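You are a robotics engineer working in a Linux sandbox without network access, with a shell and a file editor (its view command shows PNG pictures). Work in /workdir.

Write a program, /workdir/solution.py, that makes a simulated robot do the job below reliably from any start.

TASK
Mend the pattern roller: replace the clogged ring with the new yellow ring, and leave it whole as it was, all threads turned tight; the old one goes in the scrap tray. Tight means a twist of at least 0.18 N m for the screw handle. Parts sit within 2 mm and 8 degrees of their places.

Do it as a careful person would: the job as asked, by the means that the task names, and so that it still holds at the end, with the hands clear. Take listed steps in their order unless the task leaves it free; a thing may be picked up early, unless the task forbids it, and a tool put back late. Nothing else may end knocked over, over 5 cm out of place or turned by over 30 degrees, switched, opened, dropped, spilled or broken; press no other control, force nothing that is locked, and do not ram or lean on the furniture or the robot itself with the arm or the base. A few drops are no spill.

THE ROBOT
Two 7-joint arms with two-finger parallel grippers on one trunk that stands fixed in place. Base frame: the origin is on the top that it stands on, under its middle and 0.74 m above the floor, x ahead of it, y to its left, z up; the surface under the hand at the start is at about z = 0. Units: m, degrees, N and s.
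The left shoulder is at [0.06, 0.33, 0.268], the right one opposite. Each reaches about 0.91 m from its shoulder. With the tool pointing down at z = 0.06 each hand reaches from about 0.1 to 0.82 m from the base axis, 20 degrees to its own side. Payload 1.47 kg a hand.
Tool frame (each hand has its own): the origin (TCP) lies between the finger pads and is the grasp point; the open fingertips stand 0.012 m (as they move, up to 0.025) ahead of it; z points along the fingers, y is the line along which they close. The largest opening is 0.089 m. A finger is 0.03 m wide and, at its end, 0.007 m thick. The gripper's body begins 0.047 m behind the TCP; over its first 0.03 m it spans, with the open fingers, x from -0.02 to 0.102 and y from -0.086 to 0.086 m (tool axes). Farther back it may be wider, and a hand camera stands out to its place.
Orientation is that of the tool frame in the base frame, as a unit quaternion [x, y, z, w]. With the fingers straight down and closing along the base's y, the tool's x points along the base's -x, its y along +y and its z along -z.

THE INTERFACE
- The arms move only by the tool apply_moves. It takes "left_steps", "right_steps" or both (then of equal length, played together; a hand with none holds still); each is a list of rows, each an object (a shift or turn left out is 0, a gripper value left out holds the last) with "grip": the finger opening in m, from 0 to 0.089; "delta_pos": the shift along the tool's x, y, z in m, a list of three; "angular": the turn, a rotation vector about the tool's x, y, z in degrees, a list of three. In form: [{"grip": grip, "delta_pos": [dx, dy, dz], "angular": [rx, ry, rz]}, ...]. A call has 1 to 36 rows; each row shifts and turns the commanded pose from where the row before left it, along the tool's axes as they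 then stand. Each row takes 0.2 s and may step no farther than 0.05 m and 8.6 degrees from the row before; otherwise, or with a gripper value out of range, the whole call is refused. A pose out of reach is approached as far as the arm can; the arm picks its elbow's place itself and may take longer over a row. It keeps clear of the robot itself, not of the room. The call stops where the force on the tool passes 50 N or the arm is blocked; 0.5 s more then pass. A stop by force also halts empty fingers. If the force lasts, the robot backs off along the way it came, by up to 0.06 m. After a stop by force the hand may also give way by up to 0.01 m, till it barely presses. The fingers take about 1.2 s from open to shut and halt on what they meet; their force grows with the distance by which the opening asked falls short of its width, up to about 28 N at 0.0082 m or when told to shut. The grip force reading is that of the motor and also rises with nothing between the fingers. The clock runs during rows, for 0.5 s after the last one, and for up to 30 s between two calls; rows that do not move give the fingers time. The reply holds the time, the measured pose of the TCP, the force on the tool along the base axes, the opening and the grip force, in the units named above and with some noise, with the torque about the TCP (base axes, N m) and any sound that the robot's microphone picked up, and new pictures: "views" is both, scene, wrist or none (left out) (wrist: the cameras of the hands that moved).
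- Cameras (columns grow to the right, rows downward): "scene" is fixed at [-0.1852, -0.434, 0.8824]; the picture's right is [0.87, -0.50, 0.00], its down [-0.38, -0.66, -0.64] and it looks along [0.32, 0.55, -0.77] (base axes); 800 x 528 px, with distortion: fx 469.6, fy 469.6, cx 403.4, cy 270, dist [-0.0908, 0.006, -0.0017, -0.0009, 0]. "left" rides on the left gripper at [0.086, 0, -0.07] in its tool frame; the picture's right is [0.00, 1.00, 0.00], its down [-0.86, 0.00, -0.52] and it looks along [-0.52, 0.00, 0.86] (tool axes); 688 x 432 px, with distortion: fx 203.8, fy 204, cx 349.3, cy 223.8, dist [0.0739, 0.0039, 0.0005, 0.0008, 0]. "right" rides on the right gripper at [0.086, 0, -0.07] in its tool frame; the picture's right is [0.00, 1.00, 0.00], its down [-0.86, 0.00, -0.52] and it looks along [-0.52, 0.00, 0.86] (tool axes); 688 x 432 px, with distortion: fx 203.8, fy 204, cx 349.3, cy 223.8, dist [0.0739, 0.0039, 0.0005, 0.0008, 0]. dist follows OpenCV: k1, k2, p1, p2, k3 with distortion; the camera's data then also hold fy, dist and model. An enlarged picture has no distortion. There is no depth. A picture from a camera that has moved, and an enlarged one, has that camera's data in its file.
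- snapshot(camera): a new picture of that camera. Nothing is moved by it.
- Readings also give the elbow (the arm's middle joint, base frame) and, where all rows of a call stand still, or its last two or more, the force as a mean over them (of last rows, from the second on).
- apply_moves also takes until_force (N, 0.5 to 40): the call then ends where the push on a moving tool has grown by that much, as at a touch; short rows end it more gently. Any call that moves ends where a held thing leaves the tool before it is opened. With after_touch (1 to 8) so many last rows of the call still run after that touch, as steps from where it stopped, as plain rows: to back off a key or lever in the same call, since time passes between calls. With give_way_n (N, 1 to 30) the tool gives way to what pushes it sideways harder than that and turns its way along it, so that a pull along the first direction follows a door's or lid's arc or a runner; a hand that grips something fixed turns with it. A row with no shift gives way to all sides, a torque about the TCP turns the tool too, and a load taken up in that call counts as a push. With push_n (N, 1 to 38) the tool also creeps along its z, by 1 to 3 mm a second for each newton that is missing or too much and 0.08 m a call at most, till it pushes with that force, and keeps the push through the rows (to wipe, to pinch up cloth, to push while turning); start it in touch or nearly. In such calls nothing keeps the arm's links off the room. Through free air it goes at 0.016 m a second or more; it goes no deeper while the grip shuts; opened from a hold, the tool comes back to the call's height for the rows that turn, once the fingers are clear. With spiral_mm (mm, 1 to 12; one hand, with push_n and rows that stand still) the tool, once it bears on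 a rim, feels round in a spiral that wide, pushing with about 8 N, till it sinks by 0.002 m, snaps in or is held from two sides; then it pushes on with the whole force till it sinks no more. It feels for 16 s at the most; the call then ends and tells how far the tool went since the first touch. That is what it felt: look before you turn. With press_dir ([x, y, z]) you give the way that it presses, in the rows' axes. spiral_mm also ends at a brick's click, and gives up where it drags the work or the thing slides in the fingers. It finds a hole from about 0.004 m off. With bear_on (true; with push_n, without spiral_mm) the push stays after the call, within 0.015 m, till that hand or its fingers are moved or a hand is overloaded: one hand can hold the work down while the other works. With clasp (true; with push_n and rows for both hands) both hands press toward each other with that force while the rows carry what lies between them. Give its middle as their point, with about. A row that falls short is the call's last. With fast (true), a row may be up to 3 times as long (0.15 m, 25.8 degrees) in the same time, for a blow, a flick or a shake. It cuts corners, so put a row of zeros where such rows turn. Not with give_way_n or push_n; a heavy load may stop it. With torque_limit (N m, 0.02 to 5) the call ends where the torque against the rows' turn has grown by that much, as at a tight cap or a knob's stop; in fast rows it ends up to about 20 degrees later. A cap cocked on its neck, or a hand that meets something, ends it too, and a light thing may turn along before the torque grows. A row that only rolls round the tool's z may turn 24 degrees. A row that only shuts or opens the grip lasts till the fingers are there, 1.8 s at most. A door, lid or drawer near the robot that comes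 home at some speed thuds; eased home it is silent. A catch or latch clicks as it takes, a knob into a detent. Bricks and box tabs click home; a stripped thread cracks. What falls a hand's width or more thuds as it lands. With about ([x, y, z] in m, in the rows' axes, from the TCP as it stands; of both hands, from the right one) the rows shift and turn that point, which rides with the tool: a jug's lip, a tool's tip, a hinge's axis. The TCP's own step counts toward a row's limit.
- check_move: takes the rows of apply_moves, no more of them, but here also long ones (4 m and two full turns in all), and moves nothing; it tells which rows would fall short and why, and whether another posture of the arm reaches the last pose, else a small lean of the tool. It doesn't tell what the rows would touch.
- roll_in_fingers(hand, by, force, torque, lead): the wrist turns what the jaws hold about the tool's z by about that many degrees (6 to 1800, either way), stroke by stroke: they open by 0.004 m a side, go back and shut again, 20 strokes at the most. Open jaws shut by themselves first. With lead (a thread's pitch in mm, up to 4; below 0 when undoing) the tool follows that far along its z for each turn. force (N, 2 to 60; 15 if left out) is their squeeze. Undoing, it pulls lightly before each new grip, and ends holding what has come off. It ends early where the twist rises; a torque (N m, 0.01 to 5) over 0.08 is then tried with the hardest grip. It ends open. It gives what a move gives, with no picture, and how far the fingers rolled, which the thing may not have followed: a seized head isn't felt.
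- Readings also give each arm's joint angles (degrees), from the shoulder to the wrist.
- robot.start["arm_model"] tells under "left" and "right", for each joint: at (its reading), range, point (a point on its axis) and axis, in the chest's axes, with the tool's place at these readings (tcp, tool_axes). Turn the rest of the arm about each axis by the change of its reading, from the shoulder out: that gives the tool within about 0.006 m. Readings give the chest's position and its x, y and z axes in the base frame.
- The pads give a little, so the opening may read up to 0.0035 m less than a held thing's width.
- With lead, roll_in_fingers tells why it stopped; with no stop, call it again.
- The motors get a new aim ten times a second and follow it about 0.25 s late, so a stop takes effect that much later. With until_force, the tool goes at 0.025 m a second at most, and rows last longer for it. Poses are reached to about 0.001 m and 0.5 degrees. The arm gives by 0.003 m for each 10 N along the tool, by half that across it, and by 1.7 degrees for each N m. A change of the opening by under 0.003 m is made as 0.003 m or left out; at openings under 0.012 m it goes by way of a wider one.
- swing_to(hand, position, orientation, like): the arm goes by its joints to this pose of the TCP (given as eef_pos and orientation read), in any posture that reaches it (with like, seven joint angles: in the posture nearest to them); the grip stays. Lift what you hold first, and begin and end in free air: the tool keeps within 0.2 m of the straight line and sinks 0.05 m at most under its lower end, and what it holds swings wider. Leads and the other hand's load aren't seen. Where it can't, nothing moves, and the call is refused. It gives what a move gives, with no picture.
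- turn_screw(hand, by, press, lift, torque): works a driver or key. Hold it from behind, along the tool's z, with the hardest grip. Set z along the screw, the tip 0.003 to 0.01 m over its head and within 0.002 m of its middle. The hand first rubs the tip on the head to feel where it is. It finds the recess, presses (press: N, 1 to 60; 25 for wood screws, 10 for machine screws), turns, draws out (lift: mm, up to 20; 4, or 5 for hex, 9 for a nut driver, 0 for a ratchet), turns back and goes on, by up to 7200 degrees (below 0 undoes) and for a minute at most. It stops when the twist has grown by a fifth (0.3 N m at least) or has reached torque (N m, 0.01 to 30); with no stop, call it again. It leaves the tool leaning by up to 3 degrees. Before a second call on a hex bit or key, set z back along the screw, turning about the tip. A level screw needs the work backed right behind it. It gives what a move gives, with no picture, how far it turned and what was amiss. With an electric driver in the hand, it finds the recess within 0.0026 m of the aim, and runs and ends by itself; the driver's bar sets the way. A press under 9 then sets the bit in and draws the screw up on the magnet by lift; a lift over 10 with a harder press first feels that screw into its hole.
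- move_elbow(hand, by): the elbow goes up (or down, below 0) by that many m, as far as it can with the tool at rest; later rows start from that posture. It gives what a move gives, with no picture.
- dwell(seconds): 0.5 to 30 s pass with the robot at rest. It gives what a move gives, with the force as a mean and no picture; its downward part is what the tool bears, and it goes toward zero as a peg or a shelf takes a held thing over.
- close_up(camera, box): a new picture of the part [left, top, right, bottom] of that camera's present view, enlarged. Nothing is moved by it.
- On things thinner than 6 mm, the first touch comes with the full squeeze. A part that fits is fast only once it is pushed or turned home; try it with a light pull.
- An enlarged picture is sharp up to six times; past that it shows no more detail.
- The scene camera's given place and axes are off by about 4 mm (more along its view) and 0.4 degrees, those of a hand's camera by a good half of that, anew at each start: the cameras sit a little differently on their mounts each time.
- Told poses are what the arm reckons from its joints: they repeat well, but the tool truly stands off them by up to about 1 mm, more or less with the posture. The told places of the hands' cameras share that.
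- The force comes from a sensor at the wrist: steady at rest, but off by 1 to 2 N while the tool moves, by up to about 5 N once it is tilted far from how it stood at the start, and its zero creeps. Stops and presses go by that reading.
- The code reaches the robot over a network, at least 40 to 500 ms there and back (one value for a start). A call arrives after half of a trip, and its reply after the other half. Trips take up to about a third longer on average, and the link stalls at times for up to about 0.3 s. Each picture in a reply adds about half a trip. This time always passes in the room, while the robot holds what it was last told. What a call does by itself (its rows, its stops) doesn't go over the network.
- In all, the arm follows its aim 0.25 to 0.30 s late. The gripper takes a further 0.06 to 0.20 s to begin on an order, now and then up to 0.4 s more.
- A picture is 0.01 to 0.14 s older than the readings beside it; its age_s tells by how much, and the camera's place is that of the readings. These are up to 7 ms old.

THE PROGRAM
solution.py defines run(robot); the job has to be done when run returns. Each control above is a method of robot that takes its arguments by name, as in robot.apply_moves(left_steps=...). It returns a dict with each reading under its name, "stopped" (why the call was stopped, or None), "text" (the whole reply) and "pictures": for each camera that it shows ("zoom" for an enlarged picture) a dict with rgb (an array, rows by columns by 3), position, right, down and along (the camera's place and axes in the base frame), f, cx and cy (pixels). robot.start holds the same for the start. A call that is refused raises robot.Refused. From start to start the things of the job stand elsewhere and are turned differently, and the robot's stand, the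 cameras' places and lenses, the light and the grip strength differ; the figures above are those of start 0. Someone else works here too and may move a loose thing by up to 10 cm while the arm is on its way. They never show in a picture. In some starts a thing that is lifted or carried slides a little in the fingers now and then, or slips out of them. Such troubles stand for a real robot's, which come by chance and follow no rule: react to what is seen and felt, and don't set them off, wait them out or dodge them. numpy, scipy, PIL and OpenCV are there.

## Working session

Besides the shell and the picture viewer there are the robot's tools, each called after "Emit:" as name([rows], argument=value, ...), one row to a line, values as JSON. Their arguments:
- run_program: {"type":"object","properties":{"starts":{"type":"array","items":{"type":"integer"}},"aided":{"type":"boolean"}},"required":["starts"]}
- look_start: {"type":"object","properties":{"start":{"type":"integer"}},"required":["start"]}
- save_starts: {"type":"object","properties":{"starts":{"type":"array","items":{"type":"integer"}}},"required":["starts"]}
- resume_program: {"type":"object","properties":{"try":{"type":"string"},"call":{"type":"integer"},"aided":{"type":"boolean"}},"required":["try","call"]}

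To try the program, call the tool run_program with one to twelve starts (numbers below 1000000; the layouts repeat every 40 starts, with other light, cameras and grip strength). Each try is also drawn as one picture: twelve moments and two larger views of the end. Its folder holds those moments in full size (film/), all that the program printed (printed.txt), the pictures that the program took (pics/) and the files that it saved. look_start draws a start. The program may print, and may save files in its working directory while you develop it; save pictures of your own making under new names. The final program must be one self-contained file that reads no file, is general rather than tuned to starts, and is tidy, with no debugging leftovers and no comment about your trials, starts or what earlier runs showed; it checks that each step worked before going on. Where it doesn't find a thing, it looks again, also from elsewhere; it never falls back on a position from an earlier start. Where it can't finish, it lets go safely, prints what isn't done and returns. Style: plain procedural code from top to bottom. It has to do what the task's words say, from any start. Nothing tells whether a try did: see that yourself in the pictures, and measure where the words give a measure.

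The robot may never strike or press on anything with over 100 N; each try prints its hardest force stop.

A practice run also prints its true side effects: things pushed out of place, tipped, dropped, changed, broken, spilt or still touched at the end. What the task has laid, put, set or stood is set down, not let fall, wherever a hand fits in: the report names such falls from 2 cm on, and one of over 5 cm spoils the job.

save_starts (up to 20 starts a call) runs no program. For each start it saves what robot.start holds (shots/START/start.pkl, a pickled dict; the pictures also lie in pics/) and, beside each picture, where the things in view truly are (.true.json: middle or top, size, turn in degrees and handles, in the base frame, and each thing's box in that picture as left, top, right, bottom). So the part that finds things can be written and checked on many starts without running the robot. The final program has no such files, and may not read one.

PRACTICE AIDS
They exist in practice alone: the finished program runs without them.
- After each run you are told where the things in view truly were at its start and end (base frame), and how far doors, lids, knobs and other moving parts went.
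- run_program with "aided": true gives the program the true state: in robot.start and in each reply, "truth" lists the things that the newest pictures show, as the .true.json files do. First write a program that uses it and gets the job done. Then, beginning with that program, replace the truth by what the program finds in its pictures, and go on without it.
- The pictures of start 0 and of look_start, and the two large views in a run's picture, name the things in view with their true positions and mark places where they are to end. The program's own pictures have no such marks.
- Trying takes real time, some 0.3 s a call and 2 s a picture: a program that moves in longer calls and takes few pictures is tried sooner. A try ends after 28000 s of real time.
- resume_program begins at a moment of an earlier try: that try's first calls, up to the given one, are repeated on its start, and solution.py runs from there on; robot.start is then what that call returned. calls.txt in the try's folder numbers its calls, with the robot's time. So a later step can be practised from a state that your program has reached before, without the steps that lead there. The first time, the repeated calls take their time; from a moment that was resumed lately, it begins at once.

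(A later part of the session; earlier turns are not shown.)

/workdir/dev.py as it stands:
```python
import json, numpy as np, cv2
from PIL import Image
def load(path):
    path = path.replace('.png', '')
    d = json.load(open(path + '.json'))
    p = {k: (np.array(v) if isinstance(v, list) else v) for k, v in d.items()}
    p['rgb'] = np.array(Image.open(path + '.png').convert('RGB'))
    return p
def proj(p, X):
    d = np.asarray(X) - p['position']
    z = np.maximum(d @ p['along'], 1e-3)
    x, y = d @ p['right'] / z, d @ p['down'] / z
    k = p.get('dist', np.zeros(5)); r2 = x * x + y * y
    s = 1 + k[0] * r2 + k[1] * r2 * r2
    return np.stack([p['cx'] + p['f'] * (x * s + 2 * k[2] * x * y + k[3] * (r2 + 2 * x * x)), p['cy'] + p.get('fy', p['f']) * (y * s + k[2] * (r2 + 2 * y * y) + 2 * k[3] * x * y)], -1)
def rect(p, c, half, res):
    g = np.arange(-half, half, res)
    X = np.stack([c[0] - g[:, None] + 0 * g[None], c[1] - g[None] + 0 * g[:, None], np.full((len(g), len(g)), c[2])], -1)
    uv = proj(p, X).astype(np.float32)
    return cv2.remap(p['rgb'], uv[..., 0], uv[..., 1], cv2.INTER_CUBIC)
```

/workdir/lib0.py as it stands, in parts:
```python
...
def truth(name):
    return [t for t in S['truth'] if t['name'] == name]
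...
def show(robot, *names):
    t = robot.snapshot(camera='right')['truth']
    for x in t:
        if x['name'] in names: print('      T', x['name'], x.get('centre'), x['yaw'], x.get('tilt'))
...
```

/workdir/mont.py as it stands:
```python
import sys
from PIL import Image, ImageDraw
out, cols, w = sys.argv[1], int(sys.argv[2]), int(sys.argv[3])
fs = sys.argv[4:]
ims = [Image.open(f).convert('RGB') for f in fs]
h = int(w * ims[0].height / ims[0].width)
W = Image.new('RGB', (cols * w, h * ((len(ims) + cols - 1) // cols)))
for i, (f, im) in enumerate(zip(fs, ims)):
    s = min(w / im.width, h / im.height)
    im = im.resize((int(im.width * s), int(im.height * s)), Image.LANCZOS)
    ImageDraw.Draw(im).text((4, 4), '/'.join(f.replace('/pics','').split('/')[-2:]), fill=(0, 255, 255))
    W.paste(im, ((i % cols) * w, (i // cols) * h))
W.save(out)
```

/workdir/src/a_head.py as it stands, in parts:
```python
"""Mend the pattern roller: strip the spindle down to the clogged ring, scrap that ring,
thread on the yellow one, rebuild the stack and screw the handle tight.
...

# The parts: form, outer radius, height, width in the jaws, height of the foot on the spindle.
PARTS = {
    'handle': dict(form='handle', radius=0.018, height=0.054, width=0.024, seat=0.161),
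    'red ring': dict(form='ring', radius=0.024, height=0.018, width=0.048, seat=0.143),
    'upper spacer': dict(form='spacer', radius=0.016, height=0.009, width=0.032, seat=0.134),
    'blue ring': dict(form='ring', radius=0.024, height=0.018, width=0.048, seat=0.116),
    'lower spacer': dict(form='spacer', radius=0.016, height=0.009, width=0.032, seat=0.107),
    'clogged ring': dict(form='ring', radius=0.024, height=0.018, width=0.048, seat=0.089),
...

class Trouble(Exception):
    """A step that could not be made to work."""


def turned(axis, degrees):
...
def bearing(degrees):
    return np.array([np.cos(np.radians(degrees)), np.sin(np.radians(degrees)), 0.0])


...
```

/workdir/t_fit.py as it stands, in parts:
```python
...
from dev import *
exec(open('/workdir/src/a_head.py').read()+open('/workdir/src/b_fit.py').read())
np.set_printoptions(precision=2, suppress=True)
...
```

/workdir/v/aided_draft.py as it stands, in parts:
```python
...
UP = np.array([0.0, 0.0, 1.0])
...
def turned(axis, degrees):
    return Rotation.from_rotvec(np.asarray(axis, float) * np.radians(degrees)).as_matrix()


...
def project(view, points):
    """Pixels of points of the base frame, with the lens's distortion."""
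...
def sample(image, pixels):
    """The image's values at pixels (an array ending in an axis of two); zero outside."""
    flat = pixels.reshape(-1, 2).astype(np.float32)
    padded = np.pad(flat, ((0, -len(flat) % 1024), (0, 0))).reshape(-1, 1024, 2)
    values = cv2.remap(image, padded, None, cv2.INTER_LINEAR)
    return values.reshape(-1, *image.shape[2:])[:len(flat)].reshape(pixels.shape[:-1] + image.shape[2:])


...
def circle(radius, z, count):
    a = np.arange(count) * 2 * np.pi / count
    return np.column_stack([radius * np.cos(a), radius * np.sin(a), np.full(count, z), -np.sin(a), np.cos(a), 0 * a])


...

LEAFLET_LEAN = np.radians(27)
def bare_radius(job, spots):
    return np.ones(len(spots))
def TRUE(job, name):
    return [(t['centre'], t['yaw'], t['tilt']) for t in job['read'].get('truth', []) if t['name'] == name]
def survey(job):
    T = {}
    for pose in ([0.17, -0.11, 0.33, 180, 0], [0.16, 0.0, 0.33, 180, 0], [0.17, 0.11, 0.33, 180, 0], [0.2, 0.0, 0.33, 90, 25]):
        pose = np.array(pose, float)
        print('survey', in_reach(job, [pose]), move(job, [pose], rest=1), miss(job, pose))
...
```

View /workdir/v/a.png

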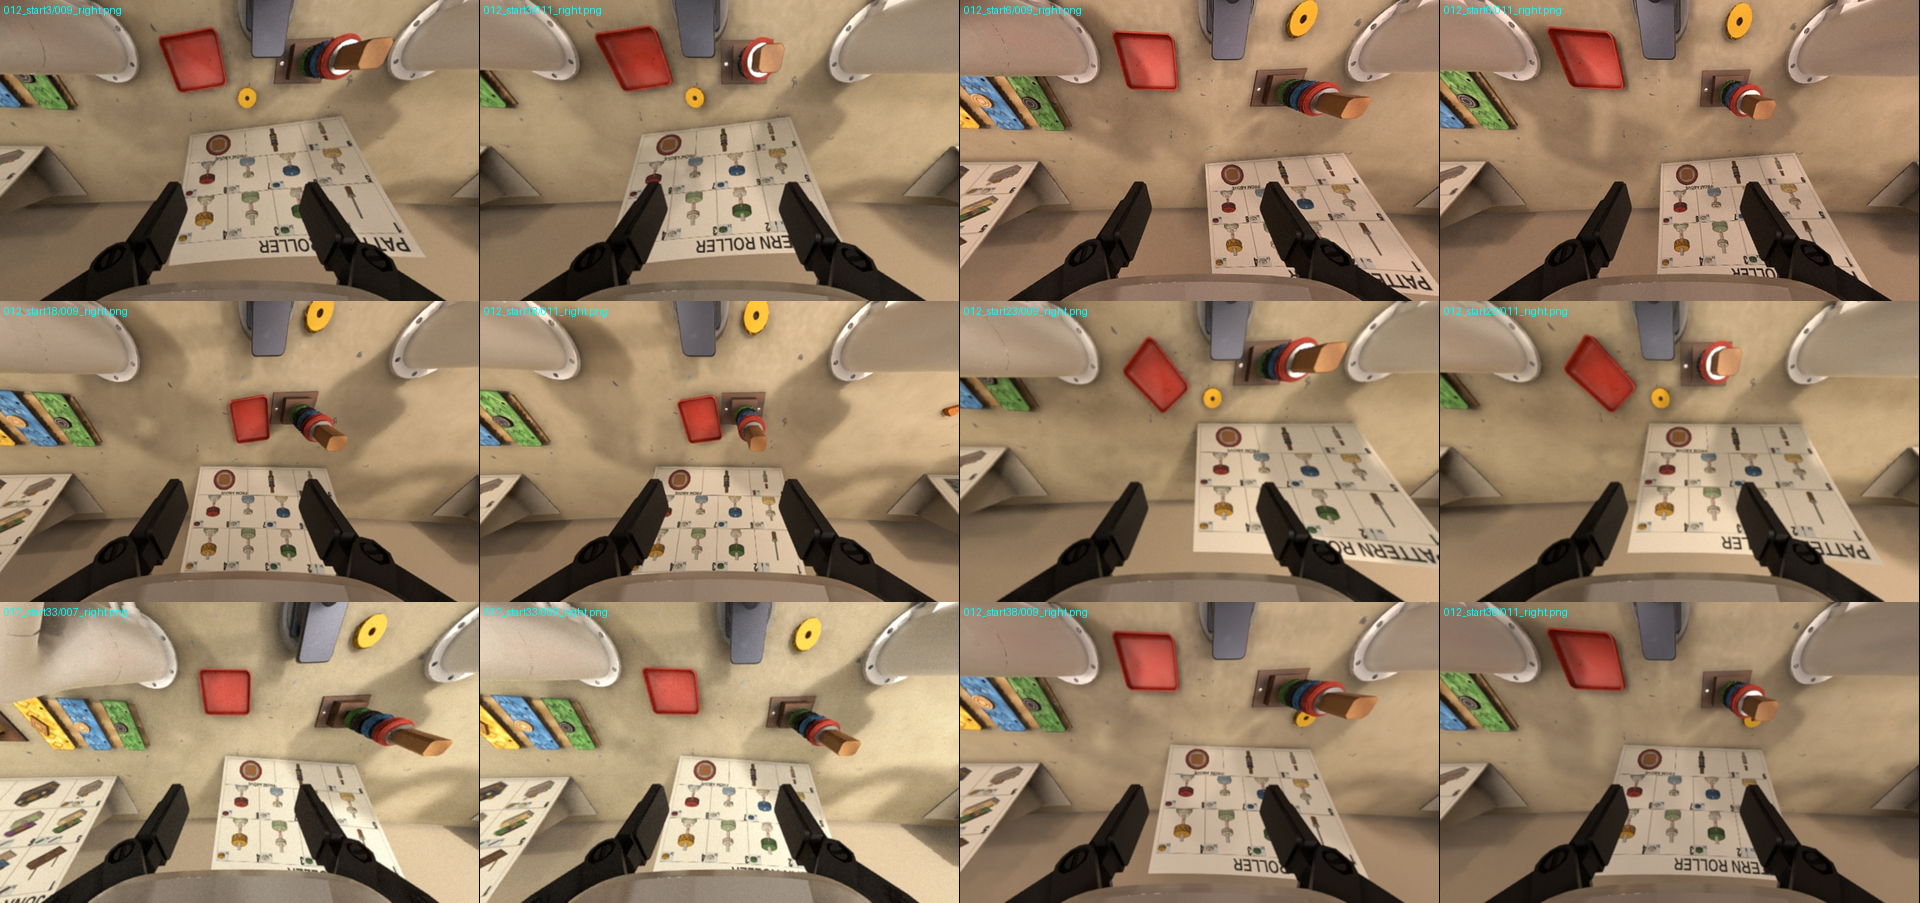

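```bash
cd /workdir && cat > t_data.py <<'E'
from t_fit import *
import glob, json, os
def survey_set():
    S={}
    for d in sorted(glob.glob('runs/012_start*')):
        s=int(d.split('start')[1])
        if s==5: continue
        S[s]=([load(f) for f in sorted(glob.glob(d+'/pics/*_right.png'))[1:]], json.load(open(d+'/truth.json')))
    return S
E
cat > t_col.py <<'E'
from t_data import *
S=survey_set()
def feat(c):
    l=np.log(np.asarray(c,float)+8); return np.stack([l[...,0]-l[...,1],l[...,2]-l[...,1],l.mean(-1)],-1)
for s,(views,T) in S.items():
    v=views[2]
    g=np.array([[x,y,0] for x in np.arange(0.06,0.22,0.01) for y in np.arange(-0.25,0.25,0.01)])
    tab=np.median(feat(sample(v['rgb'],project(v,g))),0)
    def at(P,v=v): return np.median(feat(sample(v['rgb'],project(v,np.array(P)))),0)-tab
    ax=np.array([*T['screw handle']['centre'][:2],0]); v0=views[0]
    e=(v0['position']-ax)*[1,1,0]; e/=np.linalg.norm(e)
    side=lambda z,r:[ax+turned(UP,a)@e*r+z*UP for a in range(-40,41,10)]
    y=np.array([*T['yellow ring']['centre'][:2],0.018]); 
    tr=np.array(T['scrap']['top'])
    print(s,tab,'Y',at(y+circle(0.014,0,20)[:,:3]),'tray',at(tr+circle(0.03,0,20)[:,:3]),'R',at(side(.152,.024),v0),'B',at(side(.125,.024),v0),'G',at(side(.071,.024),v0),'K',at(side(.098,.024),v0),'Hs',at(side(.19,.012),v0),'Ht',at(ax+circle(0.005,0.215,9)[:,:3]),'base',at(ax+[[0,-0.045,0.008],[0.02,-0.045,0.008],[-0.02,-0.045,0.008]]))
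E
python t_col.py
```

```text
10 [ 0.15 -0.22  4.91] Y [ 0.16 -0.97 -0.02] tray [ 0.68  0.07 -0.2 ] R [ 0.95 -0.09 -1.16] B [-0.55  0.45 -0.87] G [-0.39 -0.49 -1.07] K [-0.01  0.07 -1.73] Hs [ 0.29 -0.35 -0.72] Ht [ 0.15 -0.06  0.1 ] base [ 0.04  0.1  -0.59]
11 [ 0.09 -0.2   4.74] Y [ 0.15 -0.96 -0.02] tray [ 0.58  0.08 -0.13] R [ 0.85 -0.08 -0.9 ] B [-0.56  0.46 -0.83] G [-0.43 -0.47 -1.14] K [-0.    0.04 -1.76] Hs [ 0.28 -0.36 -0.74] Ht [ 0.24 -0.19 -0.14] base [ 0.07  0.11 -0.7 ]
14 [ 0.09 -0.23  4.65] Y [ 0.16 -0.98 -0.01] tray [ 0.89 -0.03 -0.44] R [ 0.89 -0.08 -1.19] B [-0.57  0.44 -0.91] G [-0.41 -0.57 -1.13] K [ 0.01  0.02 -1.8 ] Hs [ 0.29 -0.34 -0.78] Ht [ 0.25 -0.24 -0.1 ] base [ 0.1   0.06 -0.67]
18 [ 0.16 -0.25  4.98] Y [ 0.08 -0.86  0.06] tray [ 0.79  0.01 -0.43] R [ 0.91 -0.09 -1.16] B [-0.48  0.42 -0.91] G [-0.28 -0.42 -1.06] K [-0.05 -0.12 -1.56] Hs [ 0.34 -0.34 -0.82] Ht [ 0.24 -0.24 -0.2 ] base [ 0.14  0.03 -0.75]
21 [ 0.15 -0.25  4.89] Y [ 0.15 -0.96 -0.  ] tray [ 0.83 -0.   -0.42] R [ 1.09 -0.28 -1.53] B [-0.56  0.44 -0.91] G [-0.39 -0.53 -1.22] K [ 0.01  0.03 -1.69] Hs [ 0.31 -0.36 -0.86] Ht [ 0.26 -0.22 -0.25] base [ 0.09  0.07 -0.73]
23 [ 0.17 -0.27  4.81] Y [ 0.15 -0.97  0.01] tray [ 0.87 -0.02 -0.44] R [ 0.94 -0.07 -1.08] B [-0.57  0.47 -0.72] G [-0.42 -0.47 -1.02] K [-0.04  0.06 -1.48] Hs [ 0.27 -0.35 -0.69] Ht [ 0.13 -0.06  0.24] base [ 0.02  0.14 -0.46]
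3 [ 0.15 -0.25  4.9 ] Y [ 0.15 -0.98 -0.01] tray [ 0.85 -0.01 -0.56] R [ 0.88 -0.04 -1.26] B [-0.49  0.44 -1.04] G [-0.34 -0.48 -1.23] K [-0.11 -0.09 -1.81] Hs [ 0.29 -0.35 -0.88] Ht [ 0.14 -0.07  0.14] base [ 0.04  0.16 -0.55]
31 [ 0.14 -0.23  4.94] Y [ 0.15 -0.95 -0.02] tray [ 0.9  -0.04 -0.49] R [ 0.99 -0.17 -1.4 ] B [-0.52  0.43 -0.99] G [-0.37 -0.53 -1.24] K [-0.   -0.06 -1.82] Hs [ 0.33 -0.38 -1.01] Ht [ 0.27 -0.25 -0.22] base [ 0.07  0.06 -0.68]
33 [ 0.12 -0.23  4.99] Y [ 0.06 -0.67  0.16] tray [ 0.66  0.06 -0.2 ] R [ 0.9  -0.12 -1.18] B [-0.54  0.42 -0.94] G [-0.38 -0.47 -1.05] K [-0.02  0.03 -1.69] Hs [ 0.28 -0.35 -0.76] Ht [ 0.23 -0.24 -0.11] base [ 0.11  0.04 -0.59]
38 [ 0.16 -0.23  4.86] Y [ 0.17 -0.58 -0.16] tray [ 0.66  0.05 -0.36] R [ 0.8  -0.   -1.12] B [-0.47  0.42 -0.96] G [-0.33 -0.44 -1.19] K [-0.16 -0.17 -1.57] Hs [ 0.27 -0.36 -0.86] Ht [ 0.2  -0.15 -0.02] base [ 0.06  0.11 -0.47]
6 [ 0.21 -0.24  4.89] Y [ 0.15 -0.95  0.02] tray [ 0.69  0.05 -0.31] R [ 0.84 -0.05 -0.95] B [-0.56  0.45 -0.77] G [-0.4  -0.51 -0.93] K [ 0.    0.02 -1.53] Hs [ 0.28 -0.37 -0.72] Ht [ 0.2  -0.15 -0.02] base [ 0.07  0.1  -0.46]
```

```bash
cd /workdir && python mont.py v/a.png 5 380 $(ls runs/011_start1/pics/*_zoom.png | sed -n 5,40p)
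```

```text
(no output)
```

View /workdir/v/a.png

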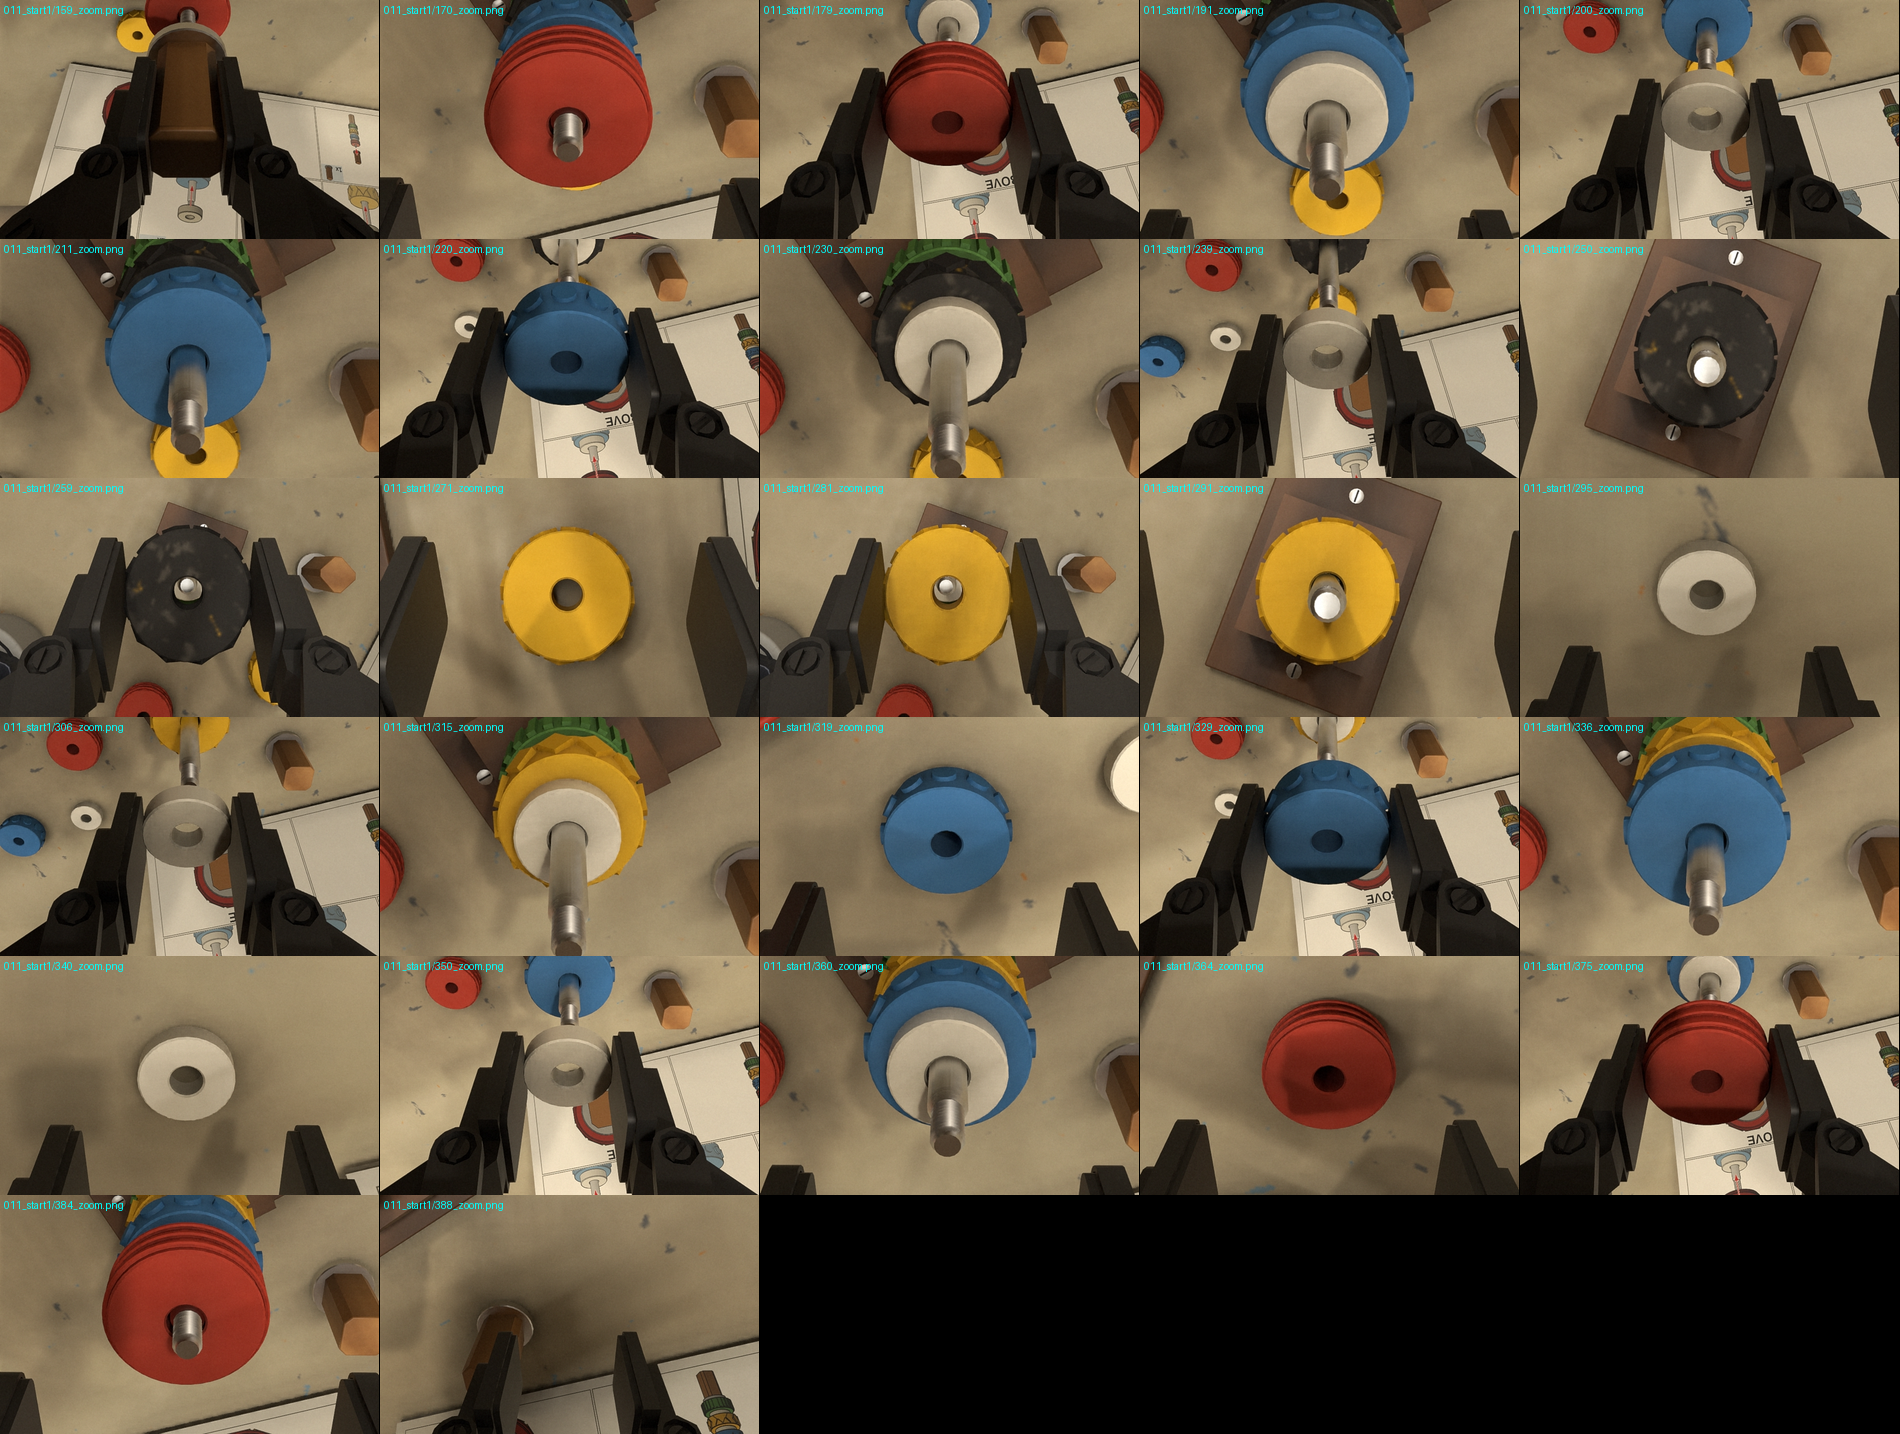

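```bash
cd /workdir && cat > src/c_find.py <<'E'

# ---------------------------------------------------------------- finding things from above

def tints(view):
    """Each pixel's red and blue against its green, and its brightness, all as logs."""
    if 'tints' not in view:
        r, g, b = np.moveaxis(np.log(cv2.GaussianBlur(view['rgb'].astype(np.float32), (0, 0), 0.7) + 8), -1, 0)
        view['tints'] = np.dstack([r - g, b - g, (r + g + b) / 3])
    return view['tints']


def table_tint(views):
    """The tint of the table, which fills most of the space between the arms."""
    middle = GRID[(abs(GRID[..., 0] - 0.14) < 0.08) & (abs(GRID[..., 1]) < 0.25)]
    return np.median(np.vstack([sample(tints(view), project(view, middle)) for view in views]), axis=0)


def paint(view, colour):
    """How much each pixel shows this colour, from 0 to 1."""
    a, b, light = np.moveaxis(tints(view) - view['table'], -1, 0)
    margins = {'red': [a - 0.45, b + 0.45], 'blue': [-a - 0.25, b - 0.2], 'green': [-a - 0.17, -b - 0.22],
               'yellow': [-b - 0.5, 0.4 - a, a + 0.12], 'wood': [a - 0.11, 0.5 - a, -b - 0.04, b + 0.55, light + 1.5],
               'black': [(-light - 0.9) / 3, 0.3 - abs(a), 0.4 - abs(b)], 'white': [2 * (b - 0.05), 0.15 - abs(a), light + 0.5],
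               'table': [0.12 - abs(a), 0.16 - abs(b), light + 1.0]}
    return np.clip(0.5 + np.min(margins[colour], axis=0) / 0.1, 0, 1).astype(np.float32)


def plan(view, image, z):
    """An image of the view laid out on the grid, at this height."""
    return sample(image, project(view, GRID + z * UP))


def patch_mean(image, patch):
    return cv2.filter2D(image, -1, (patch / patch.sum()).astype(np.float32), borderType=cv2.BORDER_CONSTANT)


def offsets(reach):
    """The x and y of the grid's cells round a middle one."""
    steps = np.arange(-round(reach / CELL), round(reach / CELL) + 1) * CELL
    return np.meshgrid(steps, steps, indexing='ij')


def band_mean(image, inner, outer):
    radius = np.hypot(*offsets(outer))
    return patch_mean(image, (radius >= inner) & (radius <= outer))


def agreed(scores):
    """What the best two of the views give."""
    return np.sort(scores, axis=0)[-2:].mean(0)


def peak(score):
    cell = np.unravel_index(np.argmax(score), score.shape)
    return float(score[cell]), GRID[cell].copy()


def find_roller(views):
    """The axis of the stack of green, blue and red rings under a wooden handle, or None."""
    levels = (('green', 0.066), ('blue', 0.12), ('red', 0.147), ('wood', 0.2))
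    shown = [agreed([band_mean(plan(view, paint(view, colour), z), 0, 0.024 if z < 0.2 else 0.011) for view in views])
             for colour, z in levels]
    score, axis = peak(np.prod(shown, axis=0) ** 0.25)
    return score, axis if score > 0.25 else None


def find_tray(views):
    """The x, y and yaw of the red scrap tray, or None."""
    red = np.median([plan(view, paint(view, 'red'), 0.021) for view in views], axis=0).astype(np.float32)
    x, y = offsets(0.09)
    trials = []
    for yaw in range(0, 180, 4):
        c, s, _ = bearing(yaw)
        beyond = np.maximum(abs(c * x + s * y) - 0.06, abs(c * y - s * x) - 0.05)
        score, middle = peak(patch_mean(red, beyond < 0) - patch_mean(red, (beyond > 0) & (beyond < 0.012)))
        trials.append((score, *middle[:2], yaw))
    return max(trials)[0], max(trials)[1:] if max(trials)[0] > 0.6 else None


def likeness(view, name):
    """For each cell of the grid, how much it looks as if the part stood there."""
    part = PARTS[name]
    image = paint(view, part['colour'])
    if part['form'] == 'handle':
        levels = [plan(view, image, z) for z in (0.012, 0.032, 0.052)]
        return np.mean([band_mean(level, 0, 0.01) - band_mean(level, 0.02, 0.03) for level in levels], axis=0)
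    top = plan(view, image, part['height'])
    face = band_mean(top, 0.008, part['radius'] - 0.003)
    return face - band_mean(top, part['radius'] + 0.004, part['radius'] + 0.014)


def rays(view, pixels):
    lens = np.array([[view['f'], 0, view['cx']], [0, view['fy'], view['cy']], [0, 0, 1]])
    x, y = cv2.undistortPoints(np.array(pixels, float)[:, None], lens, np.array(view['dist'], float))[:, 0].T
    out = np.outer(x, view['right']) + np.outer(y, view['down']) + view['along']
    return out / np.linalg.norm(out, axis=1, keepdims=True)


def point_cloud(views):
    """The places of marks that two neighbouring views both show."""
    sift = cv2.SIFT_create(contrastThreshold=0.015)
    marks = [sift.detectAndCompute(cv2.cvtColor(view['rgb'], cv2.COLOR_RGB2GRAY), None) for view in views]
    cloud = []
    for one, other, (keys, codes), (other_keys, other_codes) in zip(views, views[1:], marks, marks[1:]):
        pairs = [best for best, second in cv2.BFMatcher().knnMatch(codes, other_codes, k=2) if best.distance < 0.8 * second.distance]
        a = rays(one, [keys[pair.queryIdx].pt for pair in pairs])
        b = rays(other, [other_keys[pair.trainIdx].pt for pair in pairs])
        baseline, normal = other['position'] - one['position'], np.cross(a, b)
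        size = np.maximum(np.linalg.norm(normal, axis=1), 1e-6)
        distance = (np.cross(baseline, b) * normal).sum(1) / size ** 2
        good = (abs(normal @ baseline) / size < 0.003) & (distance > 0.1) & (distance < 0.9)
        cloud.append(one['position'] + (a * distance[:, None])[good])
    return np.vstack(cloud)


def find_leaflets(views):
    """The leaning leaflets, each as the x, y and yaw of its foot's middle and half of its width."""
    points = point_cloud(views)
    points = points[(points[:, 2] > 0.025) & (points[:, 2] < 0.28)]
    leaflets = []
    while len(points):
        trials = []
        for yaw in range(-45, 46):
            depth, side = points @ bearing(yaw) - points[:, 2] * np.tan(LEAFLET_LEAN), points @ bearing(yaw + 90)
            together = (abs(depth - depth[:, None]) < 0.007) & (abs(side - side[:, None]) < 0.23)
            on = together[together.sum(1).argmax()]
            trials.append((on.sum() - depth[on].std(), yaw, depth, side, on))
        _, yaw, depth, side, on = max(trials, key=lambda trial: trial[0])
        if on.sum() < 15:
            break
        low, high = np.percentile(side[on], [1, 99])
        foot = np.median(depth[on]) * bearing(yaw) + (low + high) / 2 * bearing(yaw + 90)
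        if np.ptp(points[on, 2]) > 0.07 and high - low > 0.08:
            leaflets.append((*foot[:2], yaw, (high - low) / 2 + 0.035, on.sum()))
        points = points[~on & ((abs(depth - np.median(depth[on])) > 0.03) | (abs(side - (low + high) / 2) > 0.24))]
    return leaflets
E
python - <<'E'
import re
p='/workdir/src/a_head.py'; s=open(p).read()
for n,c in (('handle','wood'),('red ring','red'),('upper spacer','white'),('blue ring','blue'),('lower spacer','white'),('clogged ring','black'),('yellow ring','yellow')):
    s=re.sub(r"('%s': dict\(form='\w+'), "%n, r"\1, colour='%s', "%c, s)
s=s.replace("# The parts: form, outer","# The parts: form, colour, outer")
s=s.replace("\n\n\nclass Trouble","""
LEAFLET_LEAN = np.radians(27)

# The part of the table that is searched, as a grid of points.
CELL = 0.002
GRID = np.stack(np.meshgrid(np.arange(-0.08, 0.46, CELL), np.arange(-0.48, 0.48, CELL), 0.0, indexing='ij'), -1)[:, :, 0]


class Trouble""")
open(p,'w').write(s)
E
sed -i "s#open('/workdir/src/b_fit.py').read())#open('/workdir/src/b_fit.py').read()+open('/workdir/src/c_find.py').read())#" t_fit.py
cat > t_sur.py <<'E'
from t_data import *
np.set_printoptions(precision=3)
S=survey_set(); out=[]
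for s,(views,T) in S.items():
    t=time.time()
    tab=table_tint(views)
    for v in views: v['table']=tab
    sc,ax=find_roller(views); st,tr=find_tray(views)
    sy,ye=peak(agreed([likeness(v,'yellow ring') for v in views]))
    t1=time.time()-t
    L=find_leaflets(views)
    l=T['pattern roller leaflet']; lf=np.array(l['centre'])-0.0965*bearing(l['yaw']+90)
    print(s,'roller',round(sc,2),ax[:2]-T['screw handle']['centre'][:2],'tray',round(st,2),np.array(tr)-[*T['scrap']['top'][:2],T['scrap']['yaw']%180],'Y',round(sy,2),ye[:2]-T['yellow ring']['centre'][:2],round(t1,1),round(time.time()-t,1))
    print('    L',lf[:2],l['yaw']+90,[np.array(x) for x in L])
    bare=agreed([plan(v,paint(v,'table'),0) for v in views])
    im=np.median([plan(v,v['rgb'],0) for v in views],0).astype(np.uint8)
    im[bare<0.6]//=np.array([1,3,1],np.uint8)
    for x,y,yaw,h,n in L:
        a,b=[(np.array([x,y,0])+k*h*bearing(yaw+90)-GRID[0,0])/CELL for k in(-1,1)]
        cv2.line(im,(int(a[1]),int(a[0])),(int(b[1]),int(b[0])),(0,255,0),1)
    out.append(im[::-1,::-1])
out+=[out[0]*0]*(-len(out)%3)
Image.fromarray(np.vstack([np.hstack(out[i:i+3]) for i in range(0,len(out),3)])).save('/workdir/v/a.png')
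E
python t_sur.py
```

```text
<string>:232: RuntimeWarning: invalid value encountered in power
Traceback (most recent call last):
  File "/workdir/t_sur.py", line 13, in <module>
    print(s,'roller',round(sc,2),ax[:2]-T['screw handle']['centre'][:2],'tray',round(st,2),np.array(tr)-[*T['scrap']['top'][:2],T['scrap']['yaw']%180],'Y',round(sy,2),ye[:2]-T['yellow ring']['centre'][:2],round(t1,1),round(time.time()-t,1))
                                 ~~^^^^
TypeError: 'NoneType' object is not subscriptable
```

View /workdir/v/a.png

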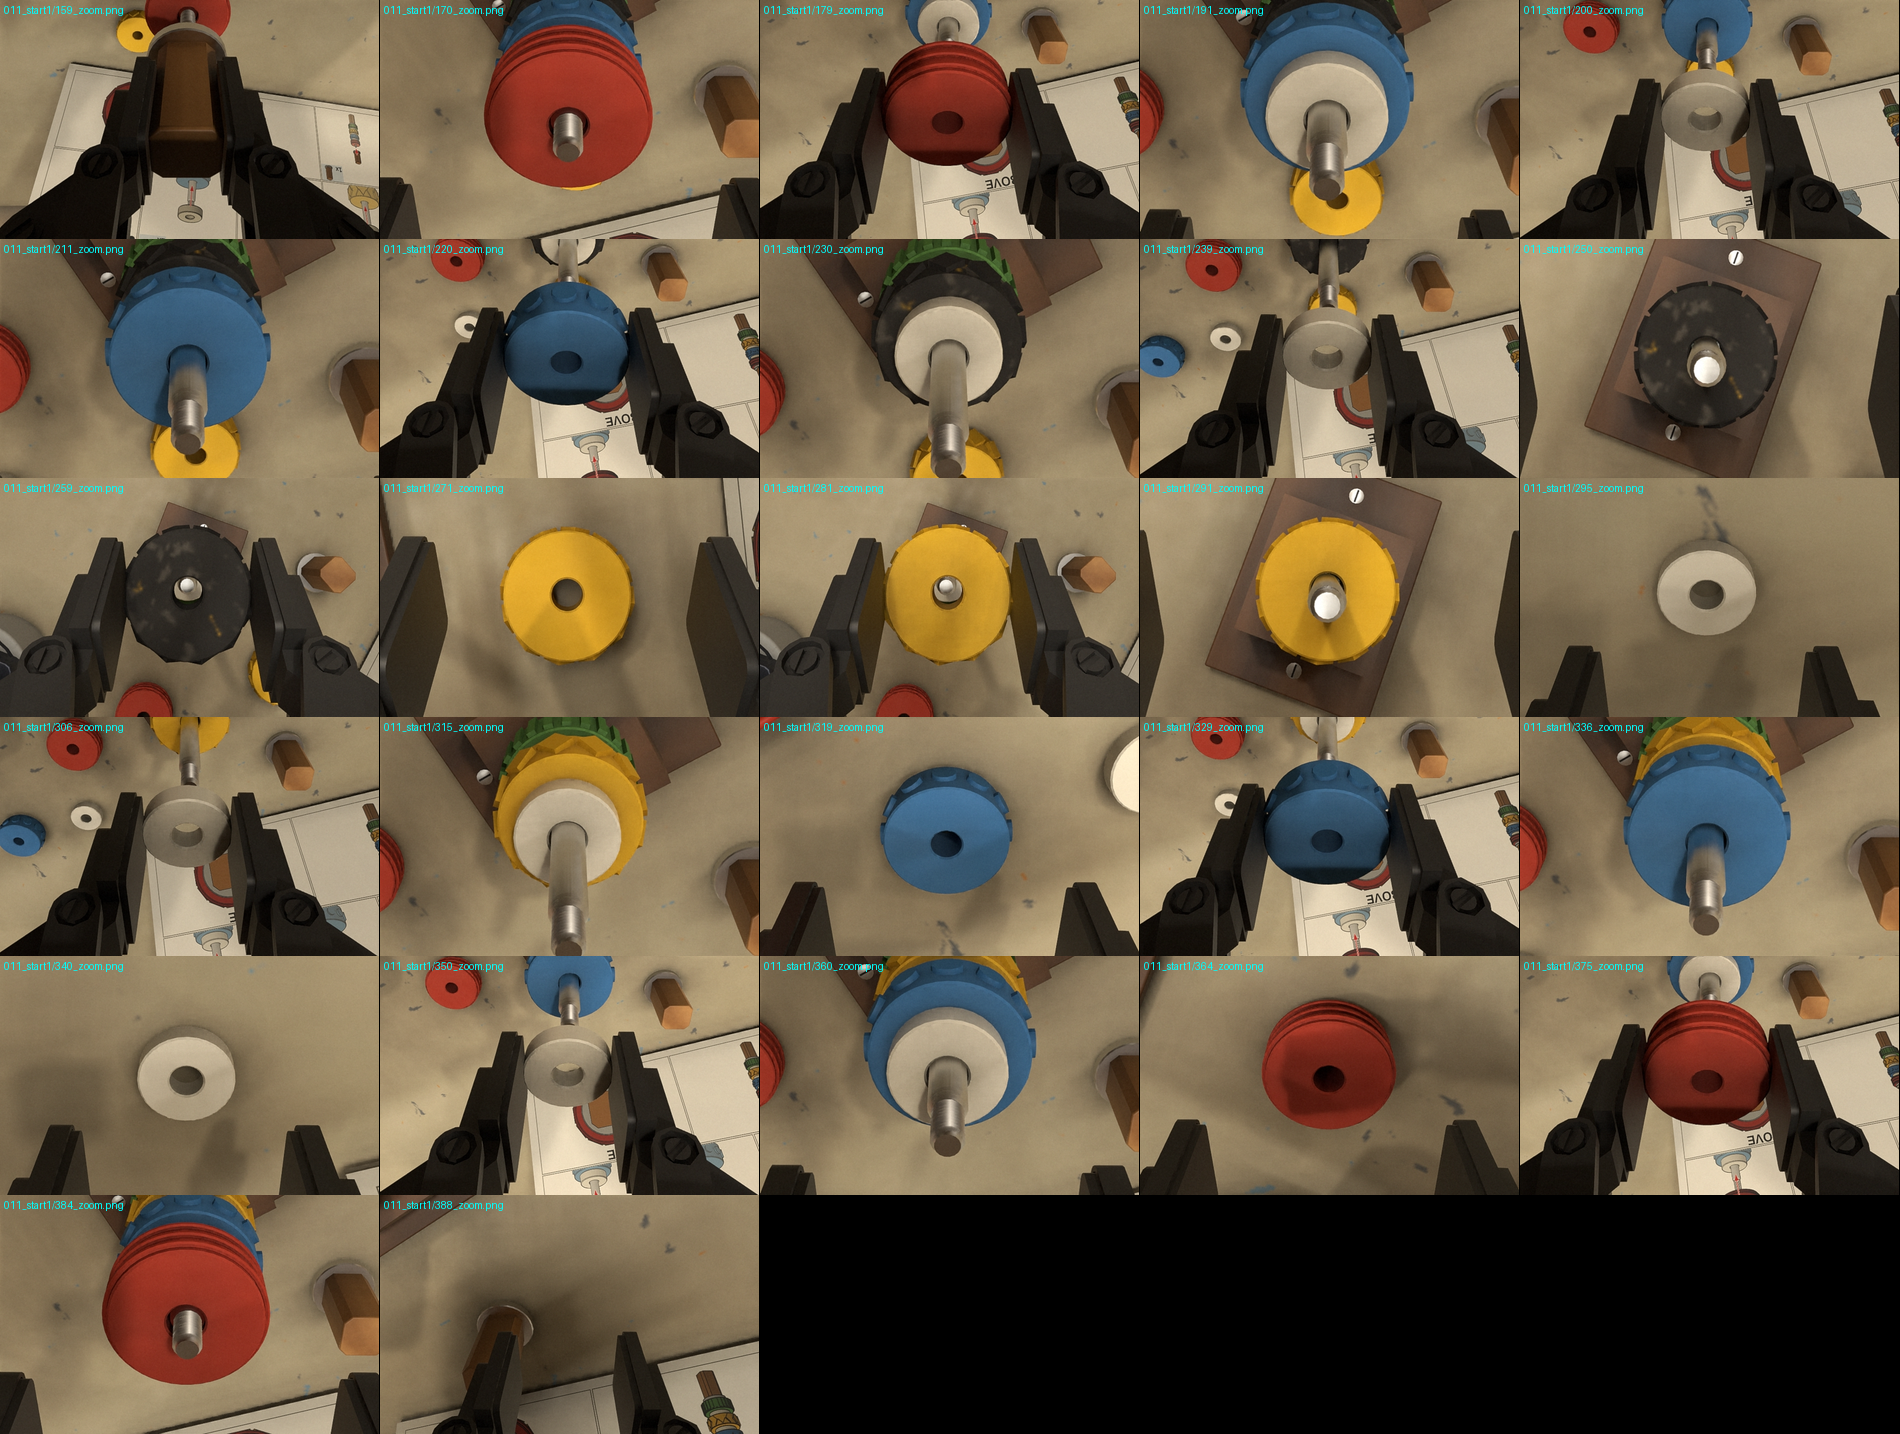

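```bash
cd /workdir && python - <<'E'
p='/workdir/src/c_find.py'; s=open(p).read()
a=s.index('def find_roller'); b=s.index('def find_tray')
s=s[:a]+'''def facing_side(view, colour, z, radius):
    """For each cell, how much an upright round thing there shows this colour on its near side."""
    toward = (view['position'] - GRID) * [1, 1, 0]
    toward *= radius / np.maximum(np.linalg.norm(toward, axis=-1, keepdims=True), 1e-6)
    image = paint(view, colour)
    return np.mean([sample(image, project(view, GRID + toward @ turned(UP, angle) + z * UP)) for angle in (-65, -30, 0, 30, 65)], axis=0)


def find_roller(views):
    """The axis of the stack of green, blue and red rings under a wooden handle, or None."""
    levels = (('green', 0.069, 0.023), ('blue', 0.123, 0.023), ('red', 0.152, 0.023), ('wood', 0.178, 0.011), ('wood', 0.207, 0.011))
    shown = np.mean([[facing_side(view, *level) for level in levels] for view in views], axis=0)
    score, axis = peak(band_mean(np.prod(shown + 0.05, axis=0) ** 0.2, 0, 0.005))
    return score, axis if score > 0.25 else None


'''+s[b:]
open(p,'w').write(s)
E
python t_sur.py
```

```text
10 roller 0.6 [0.002 0.   ] tray 0.96 [0.002 0.001 0.   ] Y 1.0 [ 0.    -0.003] 1.7 2.0
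    L [0.282 0.075] 1.0 [array([  0.293,   0.076,   2.   ,   0.228, 276.   ])]
11 roller 0.83 [ 0.002 -0.002] tray 0.92 [ 0.    -0.002  2.   ] Y 1.0 [-0.004 -0.001] 1.7 2.1
    L [0.341 0.202] 18.0 [array([  0.348,   0.198,  19.   ,   0.232, 253.   ]), array([ 0.399, -0.625, -4.   ,  0.118, 67.   ])]
14 roller 0.82 [0.002 0.   ] tray 0.9 [-0.001  0.     0.   ] Y 1.0 [-0.001 -0.001] 1.5 1.7
    L [0.394 0.121] -4.0 [array([  0.401,   0.098,  -4.   ,   0.21 , 186.   ]), array([ 0.398, -0.649, -3.   ,  0.08 , 30.   ])]
18 roller 0.79 [-0.002  0.004] tray 0.94 [-0.007  0.003  0.   ] Y 0.99 [-0.003  0.001] 1.5 1.8
    L [0.37  0.024] -1.0 [array([  0.373,   0.008,   0.   ,   0.209, 233.   ]), array([ 0.396, -0.64 , -2.   ,  0.093, 25.   ])]
21 roller 0.81 [0. 0.] tray 0.91 [-0.002 -0.001  2.   ] Y 1.0 [-0.002 -0.005] 1.6 1.9
    L [0.388 0.096] -4.0 [array([  0.394,   0.1  ,  -4.   ,   0.231, 157.   ]), array([ 0.394, -0.649,  1.   ,  0.081, 34.   ])]
23 roller 0.59 [-0.002  0.   ] tray 0.94 [-0.002 -0.001  0.   ] Y 1.0 [-0.002 -0.003] 1.6 1.9
    L [0.216 0.156] -1.0 [array([  0.222,   0.161,  -1.   ,   0.234, 381.   ])]
3 roller 0.59 [-0.002  0.004] tray 0.93 [-0.003  0.     1.   ] Y 1.0 [-0.003  0.   ] 1.5 1.9
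    L [0.225 0.014] 7.0 [array([  0.228,   0.034,   7.   ,   0.22 , 331.   ])]
31 roller 0.81 [0.002 0.   ] tray 0.91 [-0.004 -0.001 -1.   ] Y 1.0 [-0.004 -0.002] 1.6 1.9
    L [0.369 0.215] -14.0 [array([  0.37 ,   0.208, -12.   ,   0.224, 120.   ])]
33 roller 0.83 [0.004 0.   ] tray 0.93 [ 0.002  0.    -2.   ] Y 1.0 [ 0.003 -0.004] 1.6 2.0
    L [0.33  0.033] -5.0 [array([  0.342,   0.036,  -4.   ,   0.221, 206.   ]), array([ 0.392, -0.623, -2.   ,  0.11 , 54.   ])]
38 roller 0.74 [0.    0.004] tray 0.92 [-0.002  0.002 -2.   ] Y 0.98 [-0.003 -0.002] 1.6 2.0
    L [0.287 0.067] -2.0 [array([  0.295,   0.078,  -2.   ,   0.223, 310.   ]), array([ 0.351, -0.62 ,  0.   ,  0.097, 45.   ])]
6 roller 0.78 [0.    0.004] tray 0.92 [-0.002  0.    -2.   ] Y 1.0 [-0.001 -0.002] 1.6 1.9
    L [0.332 0.175] 6.0 [array([  0.341,   0.179,   5.   ,   0.24 , 173.   ]), array([ 0.338, -0.594,  0.   ,  0.079, 35.   ])]
```

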